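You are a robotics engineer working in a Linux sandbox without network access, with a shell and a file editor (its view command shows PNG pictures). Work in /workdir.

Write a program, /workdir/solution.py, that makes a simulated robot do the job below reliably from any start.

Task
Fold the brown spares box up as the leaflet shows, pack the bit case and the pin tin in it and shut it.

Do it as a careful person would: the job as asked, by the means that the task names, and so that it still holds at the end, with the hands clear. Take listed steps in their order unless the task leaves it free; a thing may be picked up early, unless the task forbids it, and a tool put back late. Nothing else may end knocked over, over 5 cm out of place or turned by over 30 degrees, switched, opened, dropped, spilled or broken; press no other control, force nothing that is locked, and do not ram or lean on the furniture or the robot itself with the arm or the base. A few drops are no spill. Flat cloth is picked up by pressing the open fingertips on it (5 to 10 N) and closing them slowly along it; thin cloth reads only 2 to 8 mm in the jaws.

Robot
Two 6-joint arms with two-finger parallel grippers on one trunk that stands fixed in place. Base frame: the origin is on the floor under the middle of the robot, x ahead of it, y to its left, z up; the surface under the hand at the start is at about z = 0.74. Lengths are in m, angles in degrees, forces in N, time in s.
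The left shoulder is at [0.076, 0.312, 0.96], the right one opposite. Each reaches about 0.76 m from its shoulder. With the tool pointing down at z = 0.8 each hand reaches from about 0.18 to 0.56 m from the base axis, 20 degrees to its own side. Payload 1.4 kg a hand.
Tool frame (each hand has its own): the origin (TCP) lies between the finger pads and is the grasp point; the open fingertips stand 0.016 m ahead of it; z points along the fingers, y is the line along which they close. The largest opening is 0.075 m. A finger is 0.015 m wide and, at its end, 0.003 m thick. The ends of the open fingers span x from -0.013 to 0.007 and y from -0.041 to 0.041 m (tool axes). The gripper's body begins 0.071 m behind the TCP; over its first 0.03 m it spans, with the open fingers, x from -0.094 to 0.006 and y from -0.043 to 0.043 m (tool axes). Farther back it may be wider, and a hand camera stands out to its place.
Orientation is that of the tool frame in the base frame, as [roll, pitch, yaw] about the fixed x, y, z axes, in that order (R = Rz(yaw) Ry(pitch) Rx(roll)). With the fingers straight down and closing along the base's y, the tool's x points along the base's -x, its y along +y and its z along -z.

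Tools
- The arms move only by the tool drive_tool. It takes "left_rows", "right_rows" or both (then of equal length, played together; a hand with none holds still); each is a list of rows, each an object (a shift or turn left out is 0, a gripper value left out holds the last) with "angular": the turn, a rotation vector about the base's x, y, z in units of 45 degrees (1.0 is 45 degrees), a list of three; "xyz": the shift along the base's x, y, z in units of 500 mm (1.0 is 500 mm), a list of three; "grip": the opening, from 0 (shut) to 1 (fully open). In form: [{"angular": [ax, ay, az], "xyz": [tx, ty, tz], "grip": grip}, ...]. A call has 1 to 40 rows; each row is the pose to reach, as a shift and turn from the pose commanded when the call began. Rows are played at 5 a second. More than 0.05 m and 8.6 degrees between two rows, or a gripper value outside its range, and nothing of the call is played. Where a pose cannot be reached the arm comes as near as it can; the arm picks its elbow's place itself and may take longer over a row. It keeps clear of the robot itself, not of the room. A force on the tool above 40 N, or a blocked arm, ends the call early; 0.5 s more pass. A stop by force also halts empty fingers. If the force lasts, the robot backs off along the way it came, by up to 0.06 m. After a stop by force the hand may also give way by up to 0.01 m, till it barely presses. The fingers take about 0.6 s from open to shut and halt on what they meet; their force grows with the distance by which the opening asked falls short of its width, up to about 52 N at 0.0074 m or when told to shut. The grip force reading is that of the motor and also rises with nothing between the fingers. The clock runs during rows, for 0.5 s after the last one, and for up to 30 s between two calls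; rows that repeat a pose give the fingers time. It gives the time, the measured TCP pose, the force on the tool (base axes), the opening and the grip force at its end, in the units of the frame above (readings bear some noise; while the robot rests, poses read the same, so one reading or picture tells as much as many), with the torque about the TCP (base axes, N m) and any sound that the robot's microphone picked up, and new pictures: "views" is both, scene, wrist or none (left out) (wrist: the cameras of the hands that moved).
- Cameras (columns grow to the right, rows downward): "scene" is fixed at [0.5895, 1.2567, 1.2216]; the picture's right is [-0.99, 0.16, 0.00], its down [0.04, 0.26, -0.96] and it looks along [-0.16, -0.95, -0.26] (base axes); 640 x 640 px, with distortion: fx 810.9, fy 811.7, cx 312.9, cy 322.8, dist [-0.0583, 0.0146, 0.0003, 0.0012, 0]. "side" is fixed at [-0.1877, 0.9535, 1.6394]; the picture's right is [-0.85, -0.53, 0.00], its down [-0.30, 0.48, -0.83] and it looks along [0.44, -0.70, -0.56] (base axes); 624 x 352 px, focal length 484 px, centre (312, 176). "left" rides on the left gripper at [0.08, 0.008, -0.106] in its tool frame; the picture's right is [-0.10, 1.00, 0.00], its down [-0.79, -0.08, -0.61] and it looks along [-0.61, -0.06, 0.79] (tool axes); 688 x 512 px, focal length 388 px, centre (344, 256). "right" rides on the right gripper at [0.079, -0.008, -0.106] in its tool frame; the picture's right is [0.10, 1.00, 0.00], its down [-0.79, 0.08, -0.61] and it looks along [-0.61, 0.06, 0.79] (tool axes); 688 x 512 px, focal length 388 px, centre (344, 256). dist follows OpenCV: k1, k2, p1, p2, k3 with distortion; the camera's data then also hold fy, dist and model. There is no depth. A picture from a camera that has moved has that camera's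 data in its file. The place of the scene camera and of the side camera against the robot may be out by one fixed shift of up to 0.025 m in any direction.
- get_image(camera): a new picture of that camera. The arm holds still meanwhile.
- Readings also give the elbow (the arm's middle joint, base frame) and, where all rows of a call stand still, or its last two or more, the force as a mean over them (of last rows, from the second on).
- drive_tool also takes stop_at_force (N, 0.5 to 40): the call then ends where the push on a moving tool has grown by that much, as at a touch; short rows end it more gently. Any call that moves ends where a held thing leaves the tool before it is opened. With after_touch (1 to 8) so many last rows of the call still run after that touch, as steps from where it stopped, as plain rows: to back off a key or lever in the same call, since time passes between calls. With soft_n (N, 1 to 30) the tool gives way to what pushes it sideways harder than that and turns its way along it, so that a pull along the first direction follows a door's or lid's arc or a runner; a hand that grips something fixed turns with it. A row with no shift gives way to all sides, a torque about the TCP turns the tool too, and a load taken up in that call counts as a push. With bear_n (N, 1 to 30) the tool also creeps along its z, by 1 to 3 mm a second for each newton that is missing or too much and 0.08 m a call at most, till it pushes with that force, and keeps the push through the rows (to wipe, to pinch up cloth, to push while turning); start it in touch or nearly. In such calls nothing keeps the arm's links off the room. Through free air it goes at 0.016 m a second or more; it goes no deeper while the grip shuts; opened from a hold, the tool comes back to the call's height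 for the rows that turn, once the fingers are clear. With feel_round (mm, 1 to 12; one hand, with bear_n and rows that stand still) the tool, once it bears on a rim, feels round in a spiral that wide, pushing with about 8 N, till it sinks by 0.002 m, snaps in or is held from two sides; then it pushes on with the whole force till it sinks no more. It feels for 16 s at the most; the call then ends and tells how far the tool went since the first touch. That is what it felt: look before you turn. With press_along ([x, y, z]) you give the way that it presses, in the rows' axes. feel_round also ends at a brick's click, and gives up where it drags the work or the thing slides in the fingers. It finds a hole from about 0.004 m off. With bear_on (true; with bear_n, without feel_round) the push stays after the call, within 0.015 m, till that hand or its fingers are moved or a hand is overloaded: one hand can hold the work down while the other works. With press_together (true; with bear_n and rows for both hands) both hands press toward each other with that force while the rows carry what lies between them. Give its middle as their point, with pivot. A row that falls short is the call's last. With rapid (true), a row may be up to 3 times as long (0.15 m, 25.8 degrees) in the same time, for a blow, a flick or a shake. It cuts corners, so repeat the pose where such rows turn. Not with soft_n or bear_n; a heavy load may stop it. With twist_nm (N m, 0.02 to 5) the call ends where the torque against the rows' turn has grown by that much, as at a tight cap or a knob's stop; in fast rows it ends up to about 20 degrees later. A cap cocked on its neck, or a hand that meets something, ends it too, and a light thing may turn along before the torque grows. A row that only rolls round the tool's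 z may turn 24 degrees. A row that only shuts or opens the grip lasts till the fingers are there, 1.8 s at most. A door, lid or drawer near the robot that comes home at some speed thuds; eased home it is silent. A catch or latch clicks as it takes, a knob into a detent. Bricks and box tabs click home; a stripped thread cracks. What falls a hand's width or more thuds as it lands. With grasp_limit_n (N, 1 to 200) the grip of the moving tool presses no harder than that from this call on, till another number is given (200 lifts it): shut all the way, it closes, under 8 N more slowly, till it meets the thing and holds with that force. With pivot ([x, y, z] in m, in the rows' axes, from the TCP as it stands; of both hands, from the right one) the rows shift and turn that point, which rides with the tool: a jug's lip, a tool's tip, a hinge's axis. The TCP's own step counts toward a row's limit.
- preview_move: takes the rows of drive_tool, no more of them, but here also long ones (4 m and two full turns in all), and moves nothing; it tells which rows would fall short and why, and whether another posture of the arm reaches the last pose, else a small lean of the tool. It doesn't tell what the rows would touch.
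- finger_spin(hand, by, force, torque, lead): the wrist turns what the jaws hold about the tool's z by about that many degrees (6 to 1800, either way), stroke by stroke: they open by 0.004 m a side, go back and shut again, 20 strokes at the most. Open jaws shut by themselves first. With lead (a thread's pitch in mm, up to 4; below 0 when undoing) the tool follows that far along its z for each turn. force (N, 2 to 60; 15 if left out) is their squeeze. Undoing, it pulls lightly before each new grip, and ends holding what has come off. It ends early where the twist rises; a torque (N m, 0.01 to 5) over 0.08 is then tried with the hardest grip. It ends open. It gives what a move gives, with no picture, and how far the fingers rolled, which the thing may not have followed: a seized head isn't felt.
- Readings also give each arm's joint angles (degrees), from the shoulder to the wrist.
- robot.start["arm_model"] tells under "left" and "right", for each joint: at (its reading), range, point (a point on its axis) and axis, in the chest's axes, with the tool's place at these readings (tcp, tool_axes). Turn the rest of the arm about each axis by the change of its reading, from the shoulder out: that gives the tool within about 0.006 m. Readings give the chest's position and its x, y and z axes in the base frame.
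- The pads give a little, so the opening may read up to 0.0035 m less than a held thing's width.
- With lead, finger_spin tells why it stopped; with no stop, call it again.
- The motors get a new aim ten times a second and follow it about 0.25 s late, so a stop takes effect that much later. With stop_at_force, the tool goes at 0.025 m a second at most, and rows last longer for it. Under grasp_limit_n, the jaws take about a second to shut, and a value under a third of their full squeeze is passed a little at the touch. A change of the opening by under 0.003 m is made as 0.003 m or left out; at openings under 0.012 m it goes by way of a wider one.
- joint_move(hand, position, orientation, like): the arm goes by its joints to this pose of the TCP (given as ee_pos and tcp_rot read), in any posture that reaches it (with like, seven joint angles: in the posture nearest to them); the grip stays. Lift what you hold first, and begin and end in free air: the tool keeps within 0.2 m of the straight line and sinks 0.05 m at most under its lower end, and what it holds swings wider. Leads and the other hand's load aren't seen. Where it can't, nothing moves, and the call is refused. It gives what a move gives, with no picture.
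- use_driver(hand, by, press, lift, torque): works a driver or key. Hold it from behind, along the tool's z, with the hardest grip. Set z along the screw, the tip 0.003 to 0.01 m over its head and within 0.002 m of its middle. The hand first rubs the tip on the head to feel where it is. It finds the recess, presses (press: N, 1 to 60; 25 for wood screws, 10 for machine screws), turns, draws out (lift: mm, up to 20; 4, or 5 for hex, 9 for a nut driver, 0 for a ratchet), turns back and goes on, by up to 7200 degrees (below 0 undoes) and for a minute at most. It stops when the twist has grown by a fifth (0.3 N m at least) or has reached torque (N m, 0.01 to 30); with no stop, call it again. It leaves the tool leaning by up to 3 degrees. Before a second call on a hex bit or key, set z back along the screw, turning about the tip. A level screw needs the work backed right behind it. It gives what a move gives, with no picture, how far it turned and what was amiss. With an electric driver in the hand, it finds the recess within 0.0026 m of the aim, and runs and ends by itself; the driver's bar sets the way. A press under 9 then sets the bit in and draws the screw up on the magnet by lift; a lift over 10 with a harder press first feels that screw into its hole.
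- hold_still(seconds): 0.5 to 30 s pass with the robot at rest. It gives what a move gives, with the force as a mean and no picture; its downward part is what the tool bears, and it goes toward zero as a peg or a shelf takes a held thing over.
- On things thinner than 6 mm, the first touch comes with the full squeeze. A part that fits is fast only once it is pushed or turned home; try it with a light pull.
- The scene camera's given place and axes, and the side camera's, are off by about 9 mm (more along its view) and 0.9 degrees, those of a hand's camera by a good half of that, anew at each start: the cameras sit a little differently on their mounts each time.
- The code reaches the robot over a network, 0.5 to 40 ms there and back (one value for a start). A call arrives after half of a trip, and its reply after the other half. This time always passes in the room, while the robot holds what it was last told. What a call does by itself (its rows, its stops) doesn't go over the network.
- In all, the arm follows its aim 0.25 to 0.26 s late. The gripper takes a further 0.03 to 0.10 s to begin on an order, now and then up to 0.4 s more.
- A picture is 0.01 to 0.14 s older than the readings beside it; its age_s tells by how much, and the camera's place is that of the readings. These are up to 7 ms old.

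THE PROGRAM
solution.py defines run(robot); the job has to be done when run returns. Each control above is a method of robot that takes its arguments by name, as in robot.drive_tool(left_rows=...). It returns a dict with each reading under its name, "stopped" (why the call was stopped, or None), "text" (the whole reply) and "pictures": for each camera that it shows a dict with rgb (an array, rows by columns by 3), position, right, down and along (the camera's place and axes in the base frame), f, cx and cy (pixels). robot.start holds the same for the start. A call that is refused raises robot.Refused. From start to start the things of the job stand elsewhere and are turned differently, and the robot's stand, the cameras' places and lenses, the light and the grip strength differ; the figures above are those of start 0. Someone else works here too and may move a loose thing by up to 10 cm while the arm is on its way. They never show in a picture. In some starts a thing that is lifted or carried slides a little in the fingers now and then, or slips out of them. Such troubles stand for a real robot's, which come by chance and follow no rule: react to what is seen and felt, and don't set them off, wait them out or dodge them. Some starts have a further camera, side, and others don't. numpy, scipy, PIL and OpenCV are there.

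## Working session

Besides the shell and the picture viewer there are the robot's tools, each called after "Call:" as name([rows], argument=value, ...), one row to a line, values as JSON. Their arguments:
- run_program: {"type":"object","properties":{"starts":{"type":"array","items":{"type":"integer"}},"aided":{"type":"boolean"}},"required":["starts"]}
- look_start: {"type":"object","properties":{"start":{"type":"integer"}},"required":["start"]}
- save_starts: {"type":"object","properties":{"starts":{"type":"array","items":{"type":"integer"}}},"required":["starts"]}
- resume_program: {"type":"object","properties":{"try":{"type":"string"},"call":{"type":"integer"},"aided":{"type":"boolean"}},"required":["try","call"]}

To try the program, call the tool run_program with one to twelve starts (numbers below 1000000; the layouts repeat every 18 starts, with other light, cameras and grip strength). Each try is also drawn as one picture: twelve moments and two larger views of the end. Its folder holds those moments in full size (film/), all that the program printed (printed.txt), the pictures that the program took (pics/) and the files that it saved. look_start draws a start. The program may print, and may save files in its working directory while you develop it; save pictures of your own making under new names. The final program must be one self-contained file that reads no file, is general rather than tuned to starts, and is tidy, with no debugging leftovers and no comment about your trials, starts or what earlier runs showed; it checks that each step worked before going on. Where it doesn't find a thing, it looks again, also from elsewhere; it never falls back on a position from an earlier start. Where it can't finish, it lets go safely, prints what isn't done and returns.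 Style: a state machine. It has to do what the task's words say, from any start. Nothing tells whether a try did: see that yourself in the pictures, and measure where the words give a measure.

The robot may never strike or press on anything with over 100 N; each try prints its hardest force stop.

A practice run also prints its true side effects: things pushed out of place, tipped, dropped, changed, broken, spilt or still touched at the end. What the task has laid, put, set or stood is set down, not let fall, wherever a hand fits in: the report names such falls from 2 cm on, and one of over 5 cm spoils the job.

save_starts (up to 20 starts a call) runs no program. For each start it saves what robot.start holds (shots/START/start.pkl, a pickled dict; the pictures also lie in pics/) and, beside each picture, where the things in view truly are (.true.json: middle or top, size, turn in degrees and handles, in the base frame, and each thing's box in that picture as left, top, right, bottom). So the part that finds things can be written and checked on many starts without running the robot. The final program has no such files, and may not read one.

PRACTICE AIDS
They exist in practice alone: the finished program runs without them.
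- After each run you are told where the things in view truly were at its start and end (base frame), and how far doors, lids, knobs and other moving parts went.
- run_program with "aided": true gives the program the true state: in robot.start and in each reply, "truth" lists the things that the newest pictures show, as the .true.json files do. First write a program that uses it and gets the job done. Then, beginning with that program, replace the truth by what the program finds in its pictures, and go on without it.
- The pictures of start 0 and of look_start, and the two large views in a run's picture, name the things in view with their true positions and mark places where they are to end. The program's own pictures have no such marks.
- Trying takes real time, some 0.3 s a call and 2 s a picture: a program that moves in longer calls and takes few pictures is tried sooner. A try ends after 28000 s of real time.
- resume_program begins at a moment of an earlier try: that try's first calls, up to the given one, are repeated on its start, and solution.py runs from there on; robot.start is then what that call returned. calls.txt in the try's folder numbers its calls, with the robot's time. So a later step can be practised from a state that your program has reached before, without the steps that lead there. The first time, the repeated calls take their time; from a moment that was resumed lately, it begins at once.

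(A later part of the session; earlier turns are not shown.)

```bash
cd /workdir; cat src/1_math* src/2_arm* src/3_box*
```

```text
"""Fold the spares box, pack the bit case and the pin tin in it and shut it.

The hand cameras are calibrated on the flat blank and then follow a hinged model
of the box. The job is a state machine: every state has a test on what was last
seen and felt, and the first state whose test fails is the one to run.
"""
import re
from collections import Counter
from contextlib import suppress
from dataclasses import dataclass, field, replace
from functools import partial
from itertools import islice, permutations, product
from typing import Callable

import cv2
import numpy as np
from scipy.ndimage import map_coordinates
from scipy.spatial import cKDTree
from scipy.spatial.transform import Rotation

MM = 1e-3
TABLE = 0.74
SIDES = {"left": 1, "right": -1}
OTHER = {"left": "right", "right": "left"}
X, Y, Z = np.eye(3)
DOWN = np.diag([-1.0, 1.0, -1.0])


class Trouble(Exception):
    """A step did not go as planned."""


class Shortfall(Trouble):
    """A hand has not got as far as it was sent."""


# ---------------------------------------------------------------- geometry

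def unit(v):
    v = np.asarray(v, float)
    return v / np.linalg.norm(v)


def sin(degrees):
    return np.sin(np.radians(degrees))


def cos(degrees):
    return np.cos(np.radians(degrees))


def bearing(v):
    return np.degrees(np.arctan2(v[1], v[0]))


def wrap(degrees):
    return (degrees + 180) % 360 - 180


def expm(v):
    """Rotation matrix of a rotation vector."""
    return cv2.Rodrigues(np.array(v, float))[0]


def logm(r):
    return Rotation.from_matrix(r).as_rotvec()


def turn(axis, degrees):
    return expm(unit(axis) * np.radians(degrees))


def squared(m):
    u, _, v = np.linalg.svd(m)
    return u @ v


def pose(r=None, p=(0, 0, 0)):
    t = np.eye(4)
    if r is not None:
        t[:3, :3] = r
    t[:3, 3] = p
    return t


def inv(t):
    return pose(t[:3, :3].T, -t[:3, :3].T @ t[:3, 3])


def apply(t, points):
    return np.asarray(points, float) @ t[:3, :3].T + t[:3, 3]


def twist(x):
    return pose(expm(x[3:6]), x[:3])


def about(point, axis, degrees):
    """The motion that turns space about a line."""
    r = turn(axis, degrees)
    return pose(r, point - r @ point)


def blend(a, b, s):
    r = expm(s * logm(b[:3, :3] @ a[:3, :3].T)) @ a[:3, :3]
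    return pose(r, a[:3, 3] + s * (b[:3, 3] - a[:3, 3]))


def gap(a, b):
    """Distance (m) and angle (degrees) between two poses."""
    return (np.linalg.norm(a[:3, 3] - b[:3, 3]),
            np.degrees(np.linalg.norm(logm(a[:3, :3] @ b[:3, :3].T))))


def robust_fit(residuals, spread):
    """The parameters, expected within `spread` of zero, that make the residuals least; outliers count less."""
    x = np.zeros(len(spread))
    for step in range(6):
        misses = residuals(x)
        if step < 2:
            rates = np.array([(residuals(x + nudge) - misses) / 1e-5 for nudge in np.eye(len(x)) * 1e-5])
        weighted = rates / (1 + (step >= 2) * (misses / 3) ** 2)
        x = x - np.linalg.solve(weighted @ rates.T + np.diag(spread ** -2), weighted @ misses + x / spread ** 2)
    return x


def on_table(x, y, yaw=0.0):
    return pose(turn(Z, yaw), (x, y, TABLE))


def yaw_of(t):
    return bearing(t[:2, 0])


def hand(heading, lean=0.0, toward=None):
    """Tool orientation: fingers down, the camera looking along `heading`, then
    leant so that the tips point `lean` degrees to the bearing `toward`."""
    axis = np.cross(turn(Z, heading if toward is None else toward) @ X, Z)
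    return turn(axis, lean) @ turn(Z, heading) @ DOWN


# ---------------------------------------------------------------- arms

JOINTS, ELBOW = [0, 1, 3, 4, 5, 6], 2
JOINT_STIFFNESS = np.array([80.0, 80.0, 80.0, 10.0, 10.0, 10.0])  # N m / rad
JOINT_PLAY = 0.004                     # rad by which friction makes a joint trail
JOINT_SAG = np.array([0.0, 0.024, 0.03, 0.11, 0.13, 0.1])         # rad for each m of the hand's lever
HAND_WEIGHT = (-0.02, 0.0, -0.113)     # where the hand's weight acts, tool frame
WIDE = 75.0                            # the largest opening, mm
FULL_GRIP = 200                        # lifts the limit on the grip's force
TIP = np.array([-0.002, 0.0, 0.016])   # between the fingertips, tool frame
PLATFORM = (0.19, 0.855)               # the robot's deck lies behind this x and below this z


@dataclass(frozen=True)
class Way:
    """A waypoint: the true tool pose, the opening (mm), and the force (base axes)
    that the tool is to exert at `point` (tool frame)."""
    pose: np.ndarray
    opening: float = 0.0
    push: np.ndarray = field(default_factory=lambda: np.zeros(3))
    point: np.ndarray = field(default_factory=TIP.copy)

    def moved(self, motion):
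        return replace(self, pose=motion @ self.pose)

    def up(self, mm):
        return self.moved(pose(p=Z * mm * MM))

    def back(self, mm):
        return replace(self, pose=self.pose @ pose(p=-Z * mm * MM))

    def opened(self, mm):
        return replace(self, opening=mm)

    def pressing(self, newtons):
        return replace(self, push=-Z * newtons)

    def toward(self, other, s):
        return Way(blend(self.pose, other.pose, s), self.opening + s * (other.opening - self.opening),
                   self.push + s * (other.push - self.push), self.point + s * (other.point - self.point))

    def hull(self):
        """Points on the gripper's body, wrist, camera and fingers, base frame."""
        points = list(product(np.linspace(-94, 6, 7), np.linspace(-43, 43, 6), (-71, -101)))
        points += [(32 * cos(a), 32 * sin(a), z) for a in range(0, 360, 45) for z in (-120, -150, -180, -210)]
        points += product((65, 95), (-15, 15), (-121, -91))
        for back in np.linspace(0, 87, 8):
            thick = 3 + min(0.38 * back, 25)
            points += [(x, e * (self.opening / 2 + y), 16 - back) for e in (1, -1) for y in (0, thick)
                       for x in np.linspace(-8 - min(0.7 * back, 45), 5, 3)]
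        return apply(self.pose, np.array(points) * MM)


def touch(frame, spot, rot, opening=0.0, push=(0, 0, 0), at=(0, 0, 0)):
    """The waypoint that brings the point `at` (mm from between the fingertips, tool axes)
    to `spot` (mm). Spot, orientation and push are given in `frame`."""
    point = TIP + np.array(at) * MM
    return Way(frame @ pose(rot, np.array(spot) * MM - rot @ point), opening, frame[:3, :3] @ push, point)


def camera_pose(picture):
    axes = np.array([picture["right"], picture["down"], picture["along"]]).T
    return pose(squared(axes), picture["position"])


class Arm:
    """One arm: its kinematics, its calibration and what it was last told.
    `read` poses are those of the motors, `true` poses are calibrated."""

    def __init__(self, start, side):
        self.side, self.sign, self.casts = side, SIDES[side], []
        model, chest = start["arm_model"][side], np.array(start["chest position"])
        self.q0 = np.radians(np.array(model["at"])[JOINTS])
        self.limits = np.radians(np.array(model["range"])[JOINTS])
        self.points = np.array(model["point"])[JOINTS] + chest
        self.axes = np.array([unit(a) for a in np.array(model["axis"])[JOINTS]])
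        self.tool0 = pose(squared(np.array(model["tool_axes"]).T), model["tcp"] + chest)
        self.calibrate(np.zeros(18))
        self.take(start)
        self.mount = inv(self.read) @ camera_pose(start["pictures"][side])
        self.settle()

    def calibrate(self, errors):
        """Adopt the errors of the camera's mount, of the joints' zeros and of the arm's foot, six each."""
        self.mount_error, self.offsets = twist(errors[:6]), errors[6:12]
        self.foot_error = pose(p=self.points[0]) @ twist(errors[12:]) @ pose(p=-self.points[0])

    def take(self, reply):
        key = self.side + "_"
        rot = Rotation.from_euler("xyz", reply[key + "tcp_rot"], degrees=True)
        self.read = pose(rot.as_matrix(), reply[key + "ee_pos"])
        self.joints = list(reply[key + "joint angles"])
        self.q = np.radians(np.array(self.joints)[JOINTS])
        self.opening = reply[key + "grip_width"] / MM

    def settle(self):
        """Take the measured pose as the commanded one."""
        self.command, self.way, self.adrift = self.read, Way(self.tool, self.opening), False
        self.aim, self.lead = self.reach(self.way, self.q)[0], np.zeros(6)

    def chain(self, q):
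        """Tool pose, joint axes and joint points for joint angles q."""
        r, p, axes, points = np.eye(3), np.zeros(3), [], []
        for axis, point, angle in zip(self.axes, self.points, q - self.q0):
            axes.append(r @ axis)
            points.append(r @ point + p)
            step = expm(axis * angle)
            p = p + r @ (point - step @ point)
            r = r @ step
        return pose(r, p) @ self.tool0, np.array(axes), np.array(points)

    def fk(self, q):
        return self.chain(q)[0]

    def ik(self, target, q=None):
        """Joint angles for a pose and their margin to the limits (degrees; < 0: out of reach)."""
        if q is None:
            q = [-self.sign * np.radians(self.facing(target[:3, 3])), 0.6, 1.0, 1.0, 1.57, 0.0]
        q, weight = np.array(q, float), np.array([1, 1, 1, 0.2, 0.2, 0.2])
        for _ in range(25):
            t, axes, points = self.chain(q)
            error = np.r_[target[:3, 3] - t[:3, 3], logm(target[:3, :3] @ t[:3, :3].T)]
            if np.abs(error).max() < 2e-5:
                q[5] = np.radians(wrap(np.degrees(q[5])))
                read = q - self.offsets
                return q, np.degrees(min((read - self.limits[:, 0]).min(), (self.limits[:, 1] - read).min()))
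            jac = np.vstack([np.cross(axes, t[:3, 3] - points).T, axes.T]) * weight[:, None]
            step = np.linalg.solve(jac.T @ jac + 1e-6 * np.eye(6), jac.T @ (error * weight))
            q += step * min(1, 0.5 / np.abs(step).max())
        return q, -90.0

    def reach(self, way, q=None):
        """The true joint angles for a waypoint, and their margin."""
        return self.ik(inv(self.foot_error) @ way.pose, q)

    def torques(self, q, point, force):
        """The joint torques of a force (base axes) at a point of the tool."""
        t, axes, points = self.chain(q)
        return (np.cross(apply(t, point) - points, force) * axes).sum(1)

    def misreading(self, q):
        """By how much the true joint angles exceed the motors' readings."""
        return self.offsets + JOINT_SAG * self.torques(q, HAND_WEIGHT, -Z)

    def truly(self, q):
        """The true tool pose at the joint readings q."""
        return self.foot_error @ self.fk(q + self.misreading(q))

    def facing(self, point):
        """The bearing of a point from the arm's foot."""
        return bearing(point[:2] - self.points[0, :2])

    def read_joints(self, read):
        return self.ik(read, self.q)[0]

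    @property
    def tool(self):
        return self.truly(self.read_joints(self.read))

    def eye(self, q):
        """The true camera pose at the joint readings q."""
        return self.truly(q) @ self.mount @ self.mount_error

    def commands(self, ways):
        """The poses to command along these waypoints: the soft joints are led by
        their play and wound up by the torque that the push takes."""
        poses, aim, lead = [], self.aim, self.lead
        for way in ways:
            q, margin = self.reach(way, aim)
            if margin < -5:
                raise Trouble(f"the {self.side} hand cannot reach")
            lead, aim = np.clip(lead + 2 * (q - aim), -JOINT_PLAY, JOINT_PLAY), q
            wind_up = self.torques(q, way.point, way.push) / JOINT_STIFFNESS
            poses.append((self.fk(q - self.misreading(q - self.offsets) + lead + wind_up), way, aim, lead))
        return poses

    def row(self, command, opening):
        return {"xyz": list((command[:3, 3] - self.command[:3, 3]) / 0.5),
                "angular": list(np.degrees(logm(command[:3, :3] @ self.command[:3, :3].T)) / 45),
                "grip": float(np.clip(opening / WIDE, 0, 1))}


class Rig:
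    """Both arms, moved along waypoints."""

    def __init__(self, robot):
        self.robot, self.clicks = robot, 0
        self.arms = {side: Arm(robot.start, side) for side in SIDES}

    def __getitem__(self, side):
        return self.arms[side]

    def rows(self, paths, speed, spin):
        """Waypoints at 5 a second; hands pass their n-th waypoints together."""
        now, rows = {side: self[side].way for side in paths}, {side: [] for side in paths}
        for i in range(max(map(len, paths.values()))):
            then, seconds = {side: path[min(i, len(path) - 1)] for side, path in paths.items()}, 0.2
            for a, b in zip(now.values(), then.values()):
                distance, angle = gap(a.pose, b.pose)
                seconds = max(seconds, distance / speed, angle / spin, abs(a.opening - b.opening) / 125,
                              np.linalg.norm(a.push - b.push) / 12.5)
            count = int(np.ceil(seconds * 5 - 1e-6))
            for side in paths:
                rows[side] += [now[side].toward(then[side], (j + 1) / count) for j in range(count)]
            now = then
        return rows

    def play(self, paths, speed=0.1, spin=35, hold=0.2, carrying=False, **options):
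        """Move along the paths (side -> waypoints) and rest for `hold` seconds."""
        todo = self.rows(paths, speed, spin)
        todo = {side: self[side].commands(ways + ways[-1:] * round(hold * 5)) for side, ways in todo.items()}
        while count := min(40, *map(len, todo.values())):
            rows = {side + "_rows": [self[side].row(step[0], step[1].opening) for step in steps[:count]]
                    for side, steps in todo.items()}
            reply = self.call(self.robot.drive_tool, **rows, **options)
            lost = not carrying and re.search(r"row (\d+).*held thing left", reply["stopped"] or "")
            if reply["stopped"] and not lost:
                raise Trouble(reply["stopped"])
            self.note_shortfall(reply["text"])
            # Card also leaves the jaws by design, so the move goes on and its caller reads the opening.
            count = min(count, int(lost.group(1))) if lost else count
            for side, steps in todo.items():
                arm = self[side]
                arm.command, arm.way, arm.aim, arm.lead = steps[count - 1]
                if lost:
                    arm.command = arm.read
                del steps[:count]

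    def note_shortfall(self, text):
        """Rows may fall a little short; the hand's command is then to be taken anew."""
        for side, report in re.findall(r"(left|right) hand out of reach(.*)", text):
            misses = np.array(re.findall(r"short by ([\d.]+) m and ([\d.]+)", report), float)
            if not len(misses) or (misses > (0.008, 5)).any():
                raise Shortfall(f"the {side} hand fell short")
            self[side].adrift = True

    def call(self, control, **arguments):
        try:
            reply = control(**arguments)
        except self.robot.Refused as refusal:
            raise Trouble(f"refused: {refusal}")
        for arm in self.arms.values():
            arm.take(reply)
        self.clicks += "click" in reply["text"]
        return reply

    def relax(self, *sides):
        """Command the hands to where they are, so that they don't push and their commands are known."""
        for side in sides:
            arm = self[side]
            read, angles = arm.read, Rotation.from_matrix(arm.read[:3, :3]).as_euler("xyz", degrees=True)
            self.call(self.robot.joint_move, hand=side, position=list(read[:3, 3]), orientation=list(angles),
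                      like=arm.joints)
            arm.settle()
            arm.command = read

    def view(self, side):
        arm, picture = self[side], self.robot.get_image(camera=side)["pictures"][side]
        return View(picture, arm, arm.read_joints(camera_pose(picture) @ inv(arm.mount)))


# ---------------------------------------------------------------- the box
# Box frame: u toward the lid, v to the left, z up from the table; mm on the flat blank.

CARD = 3.0
FOLD, WALL, SIDE_FOLD, LID_FOLD, WING_FOLD, FLAP_FOLD = 61.5, 43.0, 91.5, 104.5, 87.0, 218.0
EAR_FOLD, INNER_FOLD = 58.2, -111.3


def mirrored(half):
    return half + [(u, -v) for u, v in half[::-1]]


def blank():
    """Panel name -> (parent, point on the crease, axis of the crease, outline); parents come first."""
    panels = {
        "base": (None, None, None, mirrored([(-FOLD, SIDE_FOLD), (FOLD, SIDE_FOLD)])),
        "front": ("base", (-FOLD, 0), Y, mirrored([(-104.6, 93.2), (-FOLD, 93.2)])),
        "top": ("front", (-104.6, 0), Y, mirrored([(INNER_FOLD, 89.0), (-104.6, 89.4)])),
        "inner": ("top", (INNER_FOLD, 0), Y, mirrored([(-152.4, 86.3), (INNER_FOLD, 89.0)])),
        "back": ("base", (FOLD, 0), -Y, mirrored([(FOLD, 91.8), (LID_FOLD, 91.8)])),
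        "lid": ("back", (LID_FOLD, 0), -Y, mirrored([(LID_FOLD, 87.3), (FLAP_FOLD, 87.6)])),
        "flap": ("lid", (FLAP_FOLD, 0), -Y, mirrored([(FLAP_FOLD, 82.5), (253.1, 70.6)])),
    }
    for side, e in SIDES.items():
        for name, parent, (u0, v0), axis, outline in (
                (" tab", "inner", (-152.4, 0), Y, [(-152.4, 33), (-155.4, 35), (-155.4, 66), (-152.4, 68)]),
                (" side", "base", (0, SIDE_FOLD), e * X,
                 [(-EAR_FOLD, SIDE_FOLD), (-EAR_FOLD, 135), (EAR_FOLD, 135), (EAR_FOLD, SIDE_FOLD)]),
                (" front ear", side + " side", (-EAR_FOLD, 0), Y,
                 [(-EAR_FOLD, 95.1), (-114, 95.1), (-114, 123), (-93.8, 133.1), (-EAR_FOLD, 133.1)]),
                (" back ear", side + " side", (EAR_FOLD, 0), -Y,
                 [(EAR_FOLD, 133), (89, 133), (108.9, 122.9), (108.9, 95), (EAR_FOLD, 95)]),
                (" wing", "lid", (0, WING_FOLD), e * X, [(110.6, 87), (112.6, 94.4), (118, 102.2), (129.4, 111.6),
                                                         (149.2, 122.3), (197.8, 122.3), (211.3, 87)])):
            panels[side + name] = (parent, (u0, e * v0), axis, [(u, e * v) for u, v in outline])
    return panels


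def both_faces(points):
    return np.array([(u, v, z) for z in (0, CARD) for u, v in points]) * MM


def rim(outline, spacing=4.0):
    """Points along a panel's edges, on both its faces, and the edges' directions."""
    points, directions = [], []
    for a, b in zip(np.array(outline), np.roll(outline, -1, 0)):
        length = np.linalg.norm(b - a)
        for s in np.linspace(3, length - 3, int(length / spacing)) if length > 7 else ():
            points.append(a + (b - a) * s / length)
            directions.append(np.r_[(b - a) / length, 0])
    return both_faces(points), np.array(directions * 2)


PANELS = blank()
CORNERS = {name: both_faces(panel[3]) for name, panel in PANELS.items()}
RIMS = {name: rim(panel[3]) for name, panel in PANELS.items()}


def lineage(name):
    """The creases between the base and a panel."""
    return [] if name == "base" else lineage(PANELS[name][0]) + [name]


def crease(name, angle):
    _, point, axis, _ = PANELS[name]
    return about(np.r_[point, CARD / 2] * MM, axis, angle)


@dataclass(frozen=True)
class Box:
    """Where the box stands and how far each crease is bent (degrees)."""
    pose: np.ndarray
    angles: dict = field(default_factory=lambda: dict.fromkeys(PANELS, 0.0))

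    def __getitem__(self, name):
        return self.angles[name]

    def at(self, where):
        return replace(self, pose=where)

    def bent(self, angles):
        return replace(self, angles={**self.angles, **angles})

    def local(self, name, angles=None):
        """The motion that takes a panel from the flat blank to its place, in the box frame."""
        angles, motion = {**self.angles, **(angles or {})}, np.eye(4)
        for link in lineage(name):
            motion = motion @ crease(link, angles[link])
        return motion

    def on(self, name, point, angles=None):
        """Where a point of the blank (mm) lies in the box frame, and its panel's inward normal."""
        motion = self.local(name, angles)
        return apply(motion, np.array(point) * MM) / MM, motion[:3, 2]

    def frames(self):
        frames = {"base": self.pose}
        for name, (parent, *_) in PANELS.items():
            if parent:
                frames[name] = frames[parent] @ crease(name, self[name]) if self[name] else frames[parent]
        return frames

    def solids(self):
        return [apply(frame, CORNERS[name]) for name, frame in self.frames().items()]

    def edges(self):
        """Points on all edges, the edges' directions and the names of their panels."""
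        frames = self.frames()
        return (np.vstack([apply(frames[name], RIMS[name][0]) for name in PANELS]),
                np.vstack([RIMS[name][1] @ frames[name][:3, :3].T for name in PANELS]),
                np.concatenate([[name] * len(RIMS[name][0]) for name in PANELS]))


def spring(angle, length=186.0):
    """The torque (N m) that bends a fresh crease of this length (mm) so far."""
    return 0.0046 * length / 186 * (min(angle, 15) + 0.35 * max(0, angle - 15))
```

```bash
cd /workdir; cat src/4_see* src/5_base*
```

```text
# ---------------------------------------------------------------- seeing

COARSE = 4                          # pixels to a cell of the coarse search
CELL = 0.004                        # the table map's cell (m), ...
MAP_FROM, MAP_SHAPE = np.array([0.05, -0.6]), (210, 300)   # ... its first cell and its size
TABLE_HUE = np.array([-0.13, -0.17])                       # log(red / green) and log(blue / green) in white light
ITEMS = {"bit case": (74.0, 46.0, 18.0), "pin tin": (62.0, 42.0, 18.0)}


class View:
    """A hand camera's picture, sorted by colour, with the joint readings it was taken at.
    The camera's colour cast is taken from how it shows the green table."""

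    def __init__(self, picture, arm, q):
        self.arm, self.q, self.eye = arm, q, arm.eye(q)
        self.f, self.centre = picture["f"], np.array([picture["cx"], picture["cy"]])
        red, green, blue = cv2.split(cv2.GaussianBlur(picture["rgb"].astype(np.float32), (0, 0), 0.9) + 4)
        warm, cool, lit = np.log(red / green), np.log(blue / green), np.maximum(red, np.maximum(green, blue))
        greenish = (warm < 0.02) & (cool > -0.6) & (warm + cool < -0.16) & (lit > 50)
        if greenish.mean() > 0.05:
            arm.casts.append([np.median(warm[greenish]), np.median(cool[greenish])] - TABLE_HUE)
        cast = np.median(arm.casts, 0) if arm.casts else (0, 0)
        warm, cool = warm - cast[0], cool - cast[1]
        self.warmth = green * np.expm1(warm)
        self.table = (warm < -0.04) & (cool > -0.55) & (cool < 0.08) & (lit > 35)
        self.card = (warm > 0.115) & (cool > -0.12 - 2.1 * warm) & (cool < -0.12 - 0.6 * warm) & (lit > 55)
        self.colour = {"bit case": (cool > 0.16) & (warm < -0.08) & (lit > 40),
                       "pin tin": (cool < -0.95) & (cool < -3.2 * warm) & (warm > 0.03) & (lit > 60)}
        self.glare = ~self.table & (lit > np.median(lit[greenish] if greenish.any() else lit)) | (lit > 240)
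        self.votes = cv2.resize(self.card.astype(np.float32) - self.table, None, fx=1 / COARSE, fy=1 / COARSE,
                                interpolation=cv2.INTER_AREA)

    def project(self, points):
        seen = apply(inv(self.eye), points)
        return seen[..., :2] / np.maximum(seen[..., 2:], 0.02) * self.f + self.centre

    def silhouette(self, solids, scale):
        mask = np.zeros([round(n * scale) for n in self.table.shape], np.uint8)
        pixels = np.round(((self.project(np.vstack(solids)) + 0.5) * scale - 0.5) * 16).astype(np.int32)
        for corners in np.split(pixels, np.cumsum([len(solid) for solid in solids])[:-1]):
            cv2.fillConvexPoly(mask, cv2.convexHull(corners), 1, shift=4)
        return mask

    def sample(self, image, pixels, scale=1):
        at = (pixels + 0.5) * scale - 0.5
        return map_coordinates(image.astype(np.float32), [at[..., 1], at[..., 0]], order=1)

    def mapped(self, mask, height=0.0):
        """A mask of the picture as a map of the level plane so high above the table."""
        cells = MAP_FROM + np.moveaxis(np.indices(MAP_SHAPE), 0, -1) * CELL
        return self.sample(mask, self.project(np.dstack([cells, np.full(MAP_SHAPE, TABLE + height)]))) > 0.5

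    def unproject(self, pixels, height):
        rays = np.c_[(pixels - self.centre) / self.f, np.ones(len(pixels))] @ self.eye[:3, :3].T
        return self.eye[:3, 3] + rays * (TABLE + height - self.eye[2, 3]) / np.minimum(rays[:, 2:], -0.05)


def match(box, views, creases=(), step=16.0):
    """Shift the box and bend the given creases until its silhouette covers the most card
    and the least table. Gives the box and its score."""
    expected = box

    def score(trial):
        solids = trial.solids()
        covered = sum(view.votes[view.silhouette(solids, 1 / COARSE) > 0].sum() for view in views)
        return covered - sum(min(abs(trial[name] - expected[name]), 30) for name in creases)

    best = score(box)
    while step > 1.5:
        middle = np.vstack(box.solids()).mean(0)
        trials = []
        for s in (step, -step):
            trials += [box.at(pose(p=axis * s * MM) @ box.pose) for axis in (X, Y)]
            trials += [box.at(about(middle, Z, s / 2) @ box.pose)]
            trials += [box.bent({name: np.clip(box[name] + k * s, 0, 105)}) for name in creases for k in (1, 4)]
        scores = [score(trial) for trial in trials]
        if max(scores) > best:
            box, best = trials[np.argmax(scores)], max(scores)
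        else:
            step /= 2
    return box, best


def outline_errors(view, box, reach):
    """Seek the border between card and table within `reach` pixels of the box's outline.
    Gives the edge points, their panels, their normals in the picture and the borders' distances."""
    points, directions, names = box.edges()
    pixels = view.project(points)
    along = view.project(points + directions * MM) - pixels
    normals = along[:, ::-1] * (1, -1) / (np.linalg.norm(along, axis=1, keepdims=True) + 1e-9)
    mask = view.silhouette(box.solids(), 2)
    outward = view.sample(mask, pixels - 1.2 * normals, 2) - view.sample(mask, pixels + 1.2 * normals, 2)
    keep = (np.abs(outward) > 0.7) & (pixels > 4).all(1) & (pixels < np.array(view.table.shape[::-1]) - 5).all(1)
    points, names, pixels, normals = points[keep], names[keep], pixels[keep], (normals * np.sign(outward)[:, None])[keep]

    steps = np.arange(-reach - 1.5, reach + 1.6, 0.5)
    profile = view.sample(view.warmth, pixels[:, None] + steps[:, None] * normals[:, None])
    drop, steps = profile[:, :-4] - profile[:, 4:], steps[2:-2]
    i = np.clip((drop * np.exp(-0.5 * (steps / reach) ** 2)).argmax(1), 1, len(steps) - 2)
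    before, peak, after = (drop[np.arange(len(i)), i + k] for k in (-1, 0, 1))
    errors = steps[i] + 0.25 * np.clip((before - after) / np.minimum(before - 2 * peak + after, -1e-6), -2, 2)
    found = pixels + errors[:, None] * normals
    good = ((peak > 9) & (view.sample(view.table, found + 3 * normals) > 0.5)
            & (view.sample(view.card, found - 3 * normals) + view.sample(view.card, found - 6 * normals) > 0.5))
    return points[good], names[good], normals[good], errors[good]


def refine(box, views, creases=(), free=(0, 1, 5), reaches=(10, 6, 4, 3)):
    """Fit the box's pose (the `free` ones of three shifts and three turns) and the given creases
    to the borders seen. Gives the box, the number of borders and the share of them that it meets."""
    expected, errors = box, np.zeros(0)
    stiffness = np.r_[np.array([1 / 0.02] * 3 + [1 / 0.1] * 3)[list(free)], [1 / 0.02] * len(creases)] ** 2
    for reach in reaches:
        frames, origin, rates, errors = box.frames(), box.pose[:3, 3], [], []
        for view in views:
            points, names, normals, error = outline_errors(view, box, reach)
            seen = apply(inv(view.eye), points)
            slope = np.c_[normals, -(normals * seen[:, :2]).sum(1) / seen[:, 2]] * view.f / seen[:, 2:]
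            slope = slope @ view.eye[:3, :3].T
            columns = [np.c_[slope, np.cross(points - origin, slope)][:, free]]
            for name in creases:
                _, point, axis, _ = PANELS[name]
                lever = points - apply(frames[name], np.r_[point, CARD / 2] * MM)
                moves = np.isin(names, [panel for panel in PANELS if name in lineage(panel)])
                columns.append((moves * (np.cross(lever, slope) @ frames[name][:3, :3] @ axis))[:, None])
            rates.append(np.hstack(columns))
            errors.append(error)
        rates, errors = np.vstack(rates), np.concatenate(errors)
        if len(errors) < 30:
            return box, len(errors), 0.0
        pull = np.r_[np.zeros(len(free)), [np.radians(expected[name] - box[name]) for name in creases]]
        change = np.zeros(len(pull))
        for _ in range(6):
            weights = 1 / (1 + ((errors - rates @ change) / (reach / 3)) ** 2)
            change = np.linalg.solve(rates.T * weights @ rates + np.diag(stiffness),
                                     rates.T @ (weights * errors) + stiffness * pull)
        errors = errors - rates @ change
        motion = np.zeros(6)
        motion[list(free)] = change[:len(free)]
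        box = box.at(pose(expm(motion[3:]) @ box.pose[:3, :3], origin + motion[:3]))
        box = box.bent({name: box[name] + np.degrees(d) for name, d in zip(creases, change[len(free):])})
    return box, len(errors), np.mean(np.abs(errors) < 2.5)


def fitted(guesses, views, creases):
    """The best of the guesses, matched and refined."""
    placed = [match(guess, views)[0] for guess in guesses]
    box = max((match(guess, views, creases) for guess in guesses + placed), key=lambda found: found[1])[0]
    return refine(box, views, creases)


def search(box, views):
    """The box's pose with nothing known of where it stands, or None if there is no card in sight."""
    seen = [(view.mapped(view.card), view.mapped(view.table)) for view in views]
    cells = sum(card.astype(int) - table for card, table in seen) > 0
    cells[round((0.68 - MAP_FROM[0]) / CELL):] = False
    cells = cv2.morphologyEx(cells.astype(np.uint8), cv2.MORPH_OPEN, np.ones((9, 9), np.uint8))
    count, _, stats, middles = cv2.connectedComponentsWithStats(cells)
    if count < 2:
        return None
    middle = MAP_FROM + middles[1 + stats[1:, cv2.CC_STAT_AREA].argmax()][::-1] * CELL
    offset = pose(p=-np.vstack(box.at(np.eye(4)).solids()).mean(0) * (1, 1, 0))
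    return max((match(box.at(on_table(*middle, yaw) @ offset), views, step=32) for yaw in range(0, 360, 45)),
               key=lambda found: found[1])[0]


def patches(colour, glare):
    """The outlines (pixels) of a colour's patches, each without and with the glare that adjoins it."""
    for mask in (colour, colour | glare):
        mask = cv2.morphologyEx(mask.astype(np.uint8), cv2.MORPH_OPEN, np.ones((2, 2), np.uint8))
        labels = cv2.connectedComponents(cv2.dilate(mask, np.ones((9, 9), np.uint8)))[1] * mask
        for label in 1 + np.flatnonzero(np.bincount(labels[colour])[1:] >= 150):
            yield cv2.convexHull(np.argwhere(labels == label)[:, ::-1].astype(np.float32))[:, 0]


def find_item(name, view):
    """The pose of an item lying on the table (x along its length) and how far its
    outline is from the item's size (mm), or None."""
    length, width, height = ITEMS[name]
    found = []
    for pixels in patches(view.colour[name], view.glare):
        top, waist = ((view.unproject(pixels, h * MM)[:, :2] / MM).astype(np.float32) for h in (height, height / 2))
        area, overlap = cv2.intersectConvexConvex(top, waist)
        if area > 0.3 * length * width:
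            middle, size, yaw = cv2.minAreaRect(overlap)
            misfit = abs(max(size) - length) + abs(min(size) - width)
            found.append((on_table(*np.array(middle) * MM, yaw + 90 * (size[0] < size[1])), misfit))
    return min(found, key=lambda item: item[1], default=None)


def item_solid(name, where):
    length, width, height = ITEMS[name]
    return apply(where, np.array(list(product((-length / 2, length / 2), (-width / 2, width / 2), (0, height)))) * MM)


def footprint(solids):
    """The table map's cells under the solids."""
    cells = np.zeros(MAP_SHAPE, np.uint8)
    for solid in solids:
        corners = np.round((solid[:, 1::-1] - MAP_FROM[::-1]) / CELL).astype(np.int32)
        cv2.fillConvexPoly(cells, cv2.convexHull(corners), 1)
    return cells > 0


def distance_to(cells):
    """Each cell's distance to the given ones (m); negative among them."""
    outside, inside = (cv2.distanceTransform(mask.astype(np.uint8), cv2.DIST_L2, 5) for mask in (~cells, cells))
    return np.clip(outside - inside, -1e3, 1e3) * CELL


def look_up(table_map, points):
    return map_coordinates(table_map, ((points[:, :2] - MAP_FROM) / CELL).T, order=1, mode="nearest")


# ---------------------------------------------------------------- keeping track

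HEAD_ROOM = 1.01   # nothing on the table is higher than this
ARM_ERRORS = np.repeat((0.005, 0.007, 0.01, 0.035, 0.006, 0.005), 3)   # their usual sizes, as in Arm.calibrate


def parked(side):
    return Way(pose(hand(0, 15), (0.23, SIDES[side] * 0.33, 1.0)), WIDE)


def viewpoint(target, heading, out, height, roll=0.0):
    """The hand's waypoint for a picture of `target` from `out` short of it and `height` above it."""
    rot = hand(heading, bearing((height, out)) - 26) @ turn(Z, roll)
    eye = np.r_[target[:2], TABLE + height] - turn(Z, heading) @ X * out
    return Way(pose(rot, eye - rot @ (0.08, 0, -0.106)), WIDE)


def between(ways, spacing=0.025):
    """The waypoints with others put in between them."""
    dense = ways[:1]
    for a, b in zip(ways, ways[1:]):
        distance, angle = gap(a.pose, b.pose)
        count = int(max(distance / spacing, angle / 15)) + 1
        dense += [a.toward(b, (i + 1) / count) for i in range(count)]
    return dense


class Bench:
    """The robot at its table: what it knows of the room, the box and the items, and how it finds out."""

    def __init__(self, robot):
        self.rig, self.box, self.items = Rig(robot), None, {}
        self.play = self.rig.play
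        x, y = MAP_FROM[:, None, None] + np.indices(MAP_SHAPE) * CELL
        self.room = distance_to((x > 0.65) | (x > 0.29) & (y < -0.19))
        self.calibrated, self.rng = False, np.random.default_rng(0)

    @property
    def latched(self):
        """Whether the front's tabs have been heard to click."""
        return self.rig.clicks > 0

    def obstacles(self, but=None):
        """Points on the box and on the items, except the one named."""
        points = [self.box.edges()[0]] if self.box else [np.zeros((1, 3))]
        for name, where in self.items.items():
            if name != but:
                grid = product(np.linspace(-0.5, 0.5, 8), np.linspace(-0.5, 0.5, 6), (0.5, 1))
                points.append(apply(where, np.array(list(grid)) * ITEMS[name] * MM))
        return cKDTree(np.vstack(points))

    def leeway(self, points):
        """How far the points keep from the deck and from the ground plan of what stands in the room (m)."""
        x, _, z = points.T
        return min(np.maximum(x - PLATFORM[0], z - PLATFORM[1]).min() + 0.008, z.min() - TABLE + 0.01,
                   np.maximum(look_up(self.room, points), z - HEAD_ROOM).min())

    def fits(self, side, ways, avoid=None, leeway=0.008):
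        """Whether the hand can follow these waypoints clear of the room and of the points to avoid."""
        q = None
        for way in between(ways):
            points = way.hull()
            if self.leeway(points) < leeway or avoid is not None and avoid.query(points)[0].min() < 0.007:
                return False
            q, margin = self.rig[side].reach(way, q)
            if margin < 3 or q[ELBOW] < np.radians(20):
                return False
        return True

    def risen(self, side, mm=0):
        """The hand's waypoint, free of any push, so much higher."""
        return self.rig[side].way.pressing(0).up(mm)

    def lift(self, *sides, by=70):
        self.play({side: [self.risen(side), self.risen(side, 10), self.risen(side, by)] for side in sides}, 0.12)

    def homeward(self, side, way, mm):
        return way.moved(pose(p=turn(Z, self.rig[side].facing(way.pose[:3, 3])) @ X * -mm * MM))

    def route(self, side, goal):
        """Waypoints to the goal through free air: straight if that is clear, else over the top."""
        def overhead(way):
            foot, facing = self.rig[side].points[0, :2], self.rig[side].facing(way.pose[:3, 3])
            spot = foot + unit(way.pose[:2, 3] - foot) * min(np.linalg.norm(way.pose[:2, 3] - foot), 0.44)
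            return Way(pose(hand(facing, 25), (*spot, 1.04)), way.opening)

        now, avoid = self.risen(side), self.obstacles()
        rise = max(0, min(TABLE + 0.15, goal.pose[2, 3]) - now.pose[2, 3]) / MM
        starts = (self.homeward(side, now.up(rise), mm) for mm in (0, 30, 60))
        start = next((way for way in starts if self.rig[side].reach(way)[1] > 0), now)
        leeway = min(0.012, self.leeway(start.hull()), self.leeway(goal.hull())) - 0.004
        for via in ([], [overhead(goal)], [overhead(start)]):
            if self.fits(side, between([start, *via, goal])[1:-1], avoid, leeway):
                return [start, *via, goal]
        return [start, overhead(start), overhead(goal), goal]

    def travel(self, ways):
        self.rig.relax(*(side for side in ways if self.rig[side].adrift))
        self.play({side: self.route(side, way) for side, way in ways.items()}, 0.2, hold=0.4)

    def approach(self, ways):
        """Travel to waypoints over the box, and see that it has not been moved meanwhile."""
        self.travel(ways)
        view = self.rig.view(next(iter(ways)))
        inside = cv2.erode(view.silhouette(self.box.solids(), 1 / COARSE), np.ones((9, 9), np.uint8)) > 0
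        if (view.votes[inside] < -0.5).sum() > 30 + 0.02 * inside.sum():
            raise Trouble("the box is not where it was")

    def haul(self, tracks, newtons):
        """Press fingertips on a thing and take it along their tracks. The soft arms trail, so they are led on."""
        paths = {side: [track[0], track[0].pressing(newtons)] for side, track in tracks.items()}
        for side, track in tracks.items():
            for a, b in zip(track, track[1:]):
                push = newtons * (0.55 * unit(b.pose[:3, 3] - a.pose[:3, 3]) - Z)
                paths[side] += [replace(a.toward(b, s), push=push) for s in (0.2, 1)]
        self.play({side: [track[0].up(12)] for side, track in tracks.items()}, 0.15)
        self.play(paths, 0.06)
        for _ in range(3):
            lags = {side: (path[-1].pose - self.rig[side].tool)[:3, 3] * (1, 1, 0) for side, path in paths.items()}
            if max(map(np.linalg.norm, lags.values())) < 0.003:
                break
            self.play({side: [replace(self.rig[side].way, push=self.rig[side].way.push + np.clip(250 * lag, -2, 2))]
                       for side, lag in lags.items()})
        self.play({side: [path[-1].pressing(newtons), path[-1].pressing(0), path[-1].pressing(0).up(15)]
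                   for side, path in paths.items()}, 0.06)

    def park(self, *sides):
        self.travel({side: parked(side) for side in sides})

    def survey(self):
        """Pictures of the whole table."""
        views = []
        for x, y in ((0.27, 0.30), (0.30, 0.13)):
            self.travel({side: Way(pose(hand(0, 8), (x, e * y, 1.04)), WIDE) for side, e in SIDES.items()})
            views += [self.rig.view(side) for side in SIDES]
        return views

    def posture(self, side, box, roll):
        """A waypoint, drawn at random, from which the hand sees the blank with its wrist rolled about so far."""
        arm, rng = self.rig[side], self.rng
        for _ in range(120):
            target = apply(box.pose, (rng.uniform(-0.02, 0.08), 0, 0))
            rot = (turn(Z, arm.facing(target)) @ turn(Y, -rng.uniform(0, 32)) @ turn(X, rng.uniform(-25, 25))
                   @ turn(Z, arm.sign * roll * rng.uniform(0.8, 1)) @ DOWN)
            eye = target - rot @ (-0.38, 0, 0.92) * rng.uniform(0.21, 0.31)
            way = Way(pose(rot, eye - rot @ (0.08, 0, -0.106)), WIDE)
            x, y, z = way.pose[:3, 3]
            if z > TABLE + 0.07 and arm.sign * y > -0.12 and x > 0.22 and self.fits(side, [way, arm.way]):
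                return way

    def blank_views(self, side, box):
        """Pictures of the flat blank from postures that between them move every joint,
        each with the blank's pose as it sees it."""
        sights = []
        for roll in (0, -40, -75, -100, -20, 35, 70, 100, 30):
            if way := self.posture(side, box, roll):
                try:
                    self.play({side: [way]}, 0.2, hold=0.4)
                except Shortfall:
                    self.rig.relax(side)
                view = self.rig.view(side)
                found, borders, share = refine(match(box, [view])[0], [view], free=range(6),
                                               reaches=(24, 14, 8, 5, 3, 3))
                if borders > 100 and share > 0.92:
                    sights.append((view, inv(view.eye) @ found.pose))
        return sights

    def calibrate(self):
        """Find the blank, and the errors of the arms that make all pictures of it agree."""
        box = search(Box(np.eye(4)), self.survey())
        if box is None:
            raise Trouble("no blank in sight")
        sights = []
        for side in ("right", "left"):
            self.park(OTHER[side])
            sights += self.blank_views(side, box)
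        if min(sum(view.arm is self.rig[side] for view, _ in sights) for side in SIDES) < 5:
            raise Trouble("too few good pictures of the blank")

        def residuals(x):
            for arm, errors in zip(self.rig.arms.values(), x[3:].reshape(2, 18)):
                arm.calibrate(errors)
            self.box, misses = box.at(box.pose @ twist((x[0], x[1], 0, 0, 0, x[2]))), []
            for view, seen in sights:
                miss = seen @ inv(self.box.pose) @ view.arm.eye(view.q)
                turned = logm(miss[:3, :3])
                misses += [(miss[:3, 3] + np.cross(turned, (0, 0, 0.15))) / 0.0005, turned / np.radians(0.15)]
            return np.concatenate(misses)

        fit = robust_fit(residuals, np.r_[0.05, 0.05, 0.1, ARM_ERRORS, ARM_ERRORS])
        agreed = np.abs(residuals(fit)).mean() < 1.5
        residuals(fit * agreed)
        for arm in self.rig.arms.values():
            arm.way = replace(arm.way, pose=arm.truly(arm.read_joints(arm.command)))
        if not agreed:
            raise Trouble("the pictures of the blank disagree")
        for view, _ in sights:
            view.eye = view.arm.eye(view.q)
        self.map_room([view for view, _ in sights] + self.survey())
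        self.calibrated = True

    def map_room(self, views):
        """Note the items, and take as free only what shows bare table, the blank or an item."""
        for name in ITEMS:
            self.note_item(name, views)
        loose = self.box.solids() + [item_solid(name, where) for name, where in self.items.items()]
        free = np.any([view.mapped(view.table) for view in views], 0) | (distance_to(footprint(loose)) < 0.012)
        free[:round((0.28 - MAP_FROM[0]) / CELL)] = True
        self.room = distance_to(cv2.morphologyEx((~free).astype(np.uint8), cv2.MORPH_OPEN, np.ones((9, 9))) > 0)

    def note_item(self, name, views):
        """Note the item's pose from the picture that shows it best. Gives the misfit there (mm)."""
        found = [item for item in (find_item(name, view) for view in views) if item]
        where, misfit = min(found, key=lambda item: item[1], default=(None, np.inf))
        if misfit < 30:
            self.items[name] = where
        return misfit

    def lookouts(self, side):
        """The waypoints from which this hand can look at the box, the best first."""
        e, target = SIDES[side], apply(self.box.pose, (0.015, 0, 0))
        ways = (viewpoint(target + Y * e * aside, -e * heading, out, height) for heading, out, height, aside in
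                ((78, 0.215, 0.27, 0), (55, 0.2, 0.3, 0.04), (95, 0.2, 0.31, 0.03), (30, 0.15, 0.31, 0.07)))
        return (way for way in ways if self.fits(side, [way]))

    def look(self, expected=None, sides=SIDES):
        """Find the box again, and how far the creases are bent that were to come to the expected angles."""
        expected, views = expected or {}, []
        self.box = self.box.at(on_table(*self.box.pose[:2, 3], yaw_of(self.box.pose)))
        lookouts = {side: self.lookouts(side) for side in sides}
        for attempt in range(3):
            ways = {side: way for side in sides if (way := next(lookouts[side], None))}
            if ways:
                self.travel(ways)
                views += [self.rig.view(side) for side in ways]
            if attempt == 2 and len(sides) == 2:
                views += self.survey()
            guesses = [self.box.bent(expected), self.box] if expected else [self.box]
            if attempt:
                guesses += [found for guess in guesses if (found := search(guess, views))]
            box, borders, share = fitted(guesses, views, expected)
            if borders > 60 * len(sides) and share > 0.7:
                self.box = box
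                for name in ITEMS:
                    self.glimpse(name, views)
                return views
        raise Trouble("the box is not to be seen")

    def glimpse(self, name, views):
        """Note the item's pose if one of the pictures shows all of it."""
        known = dict(self.items)
        if self.note_item(name, views) > 8:
            self.items = known
```

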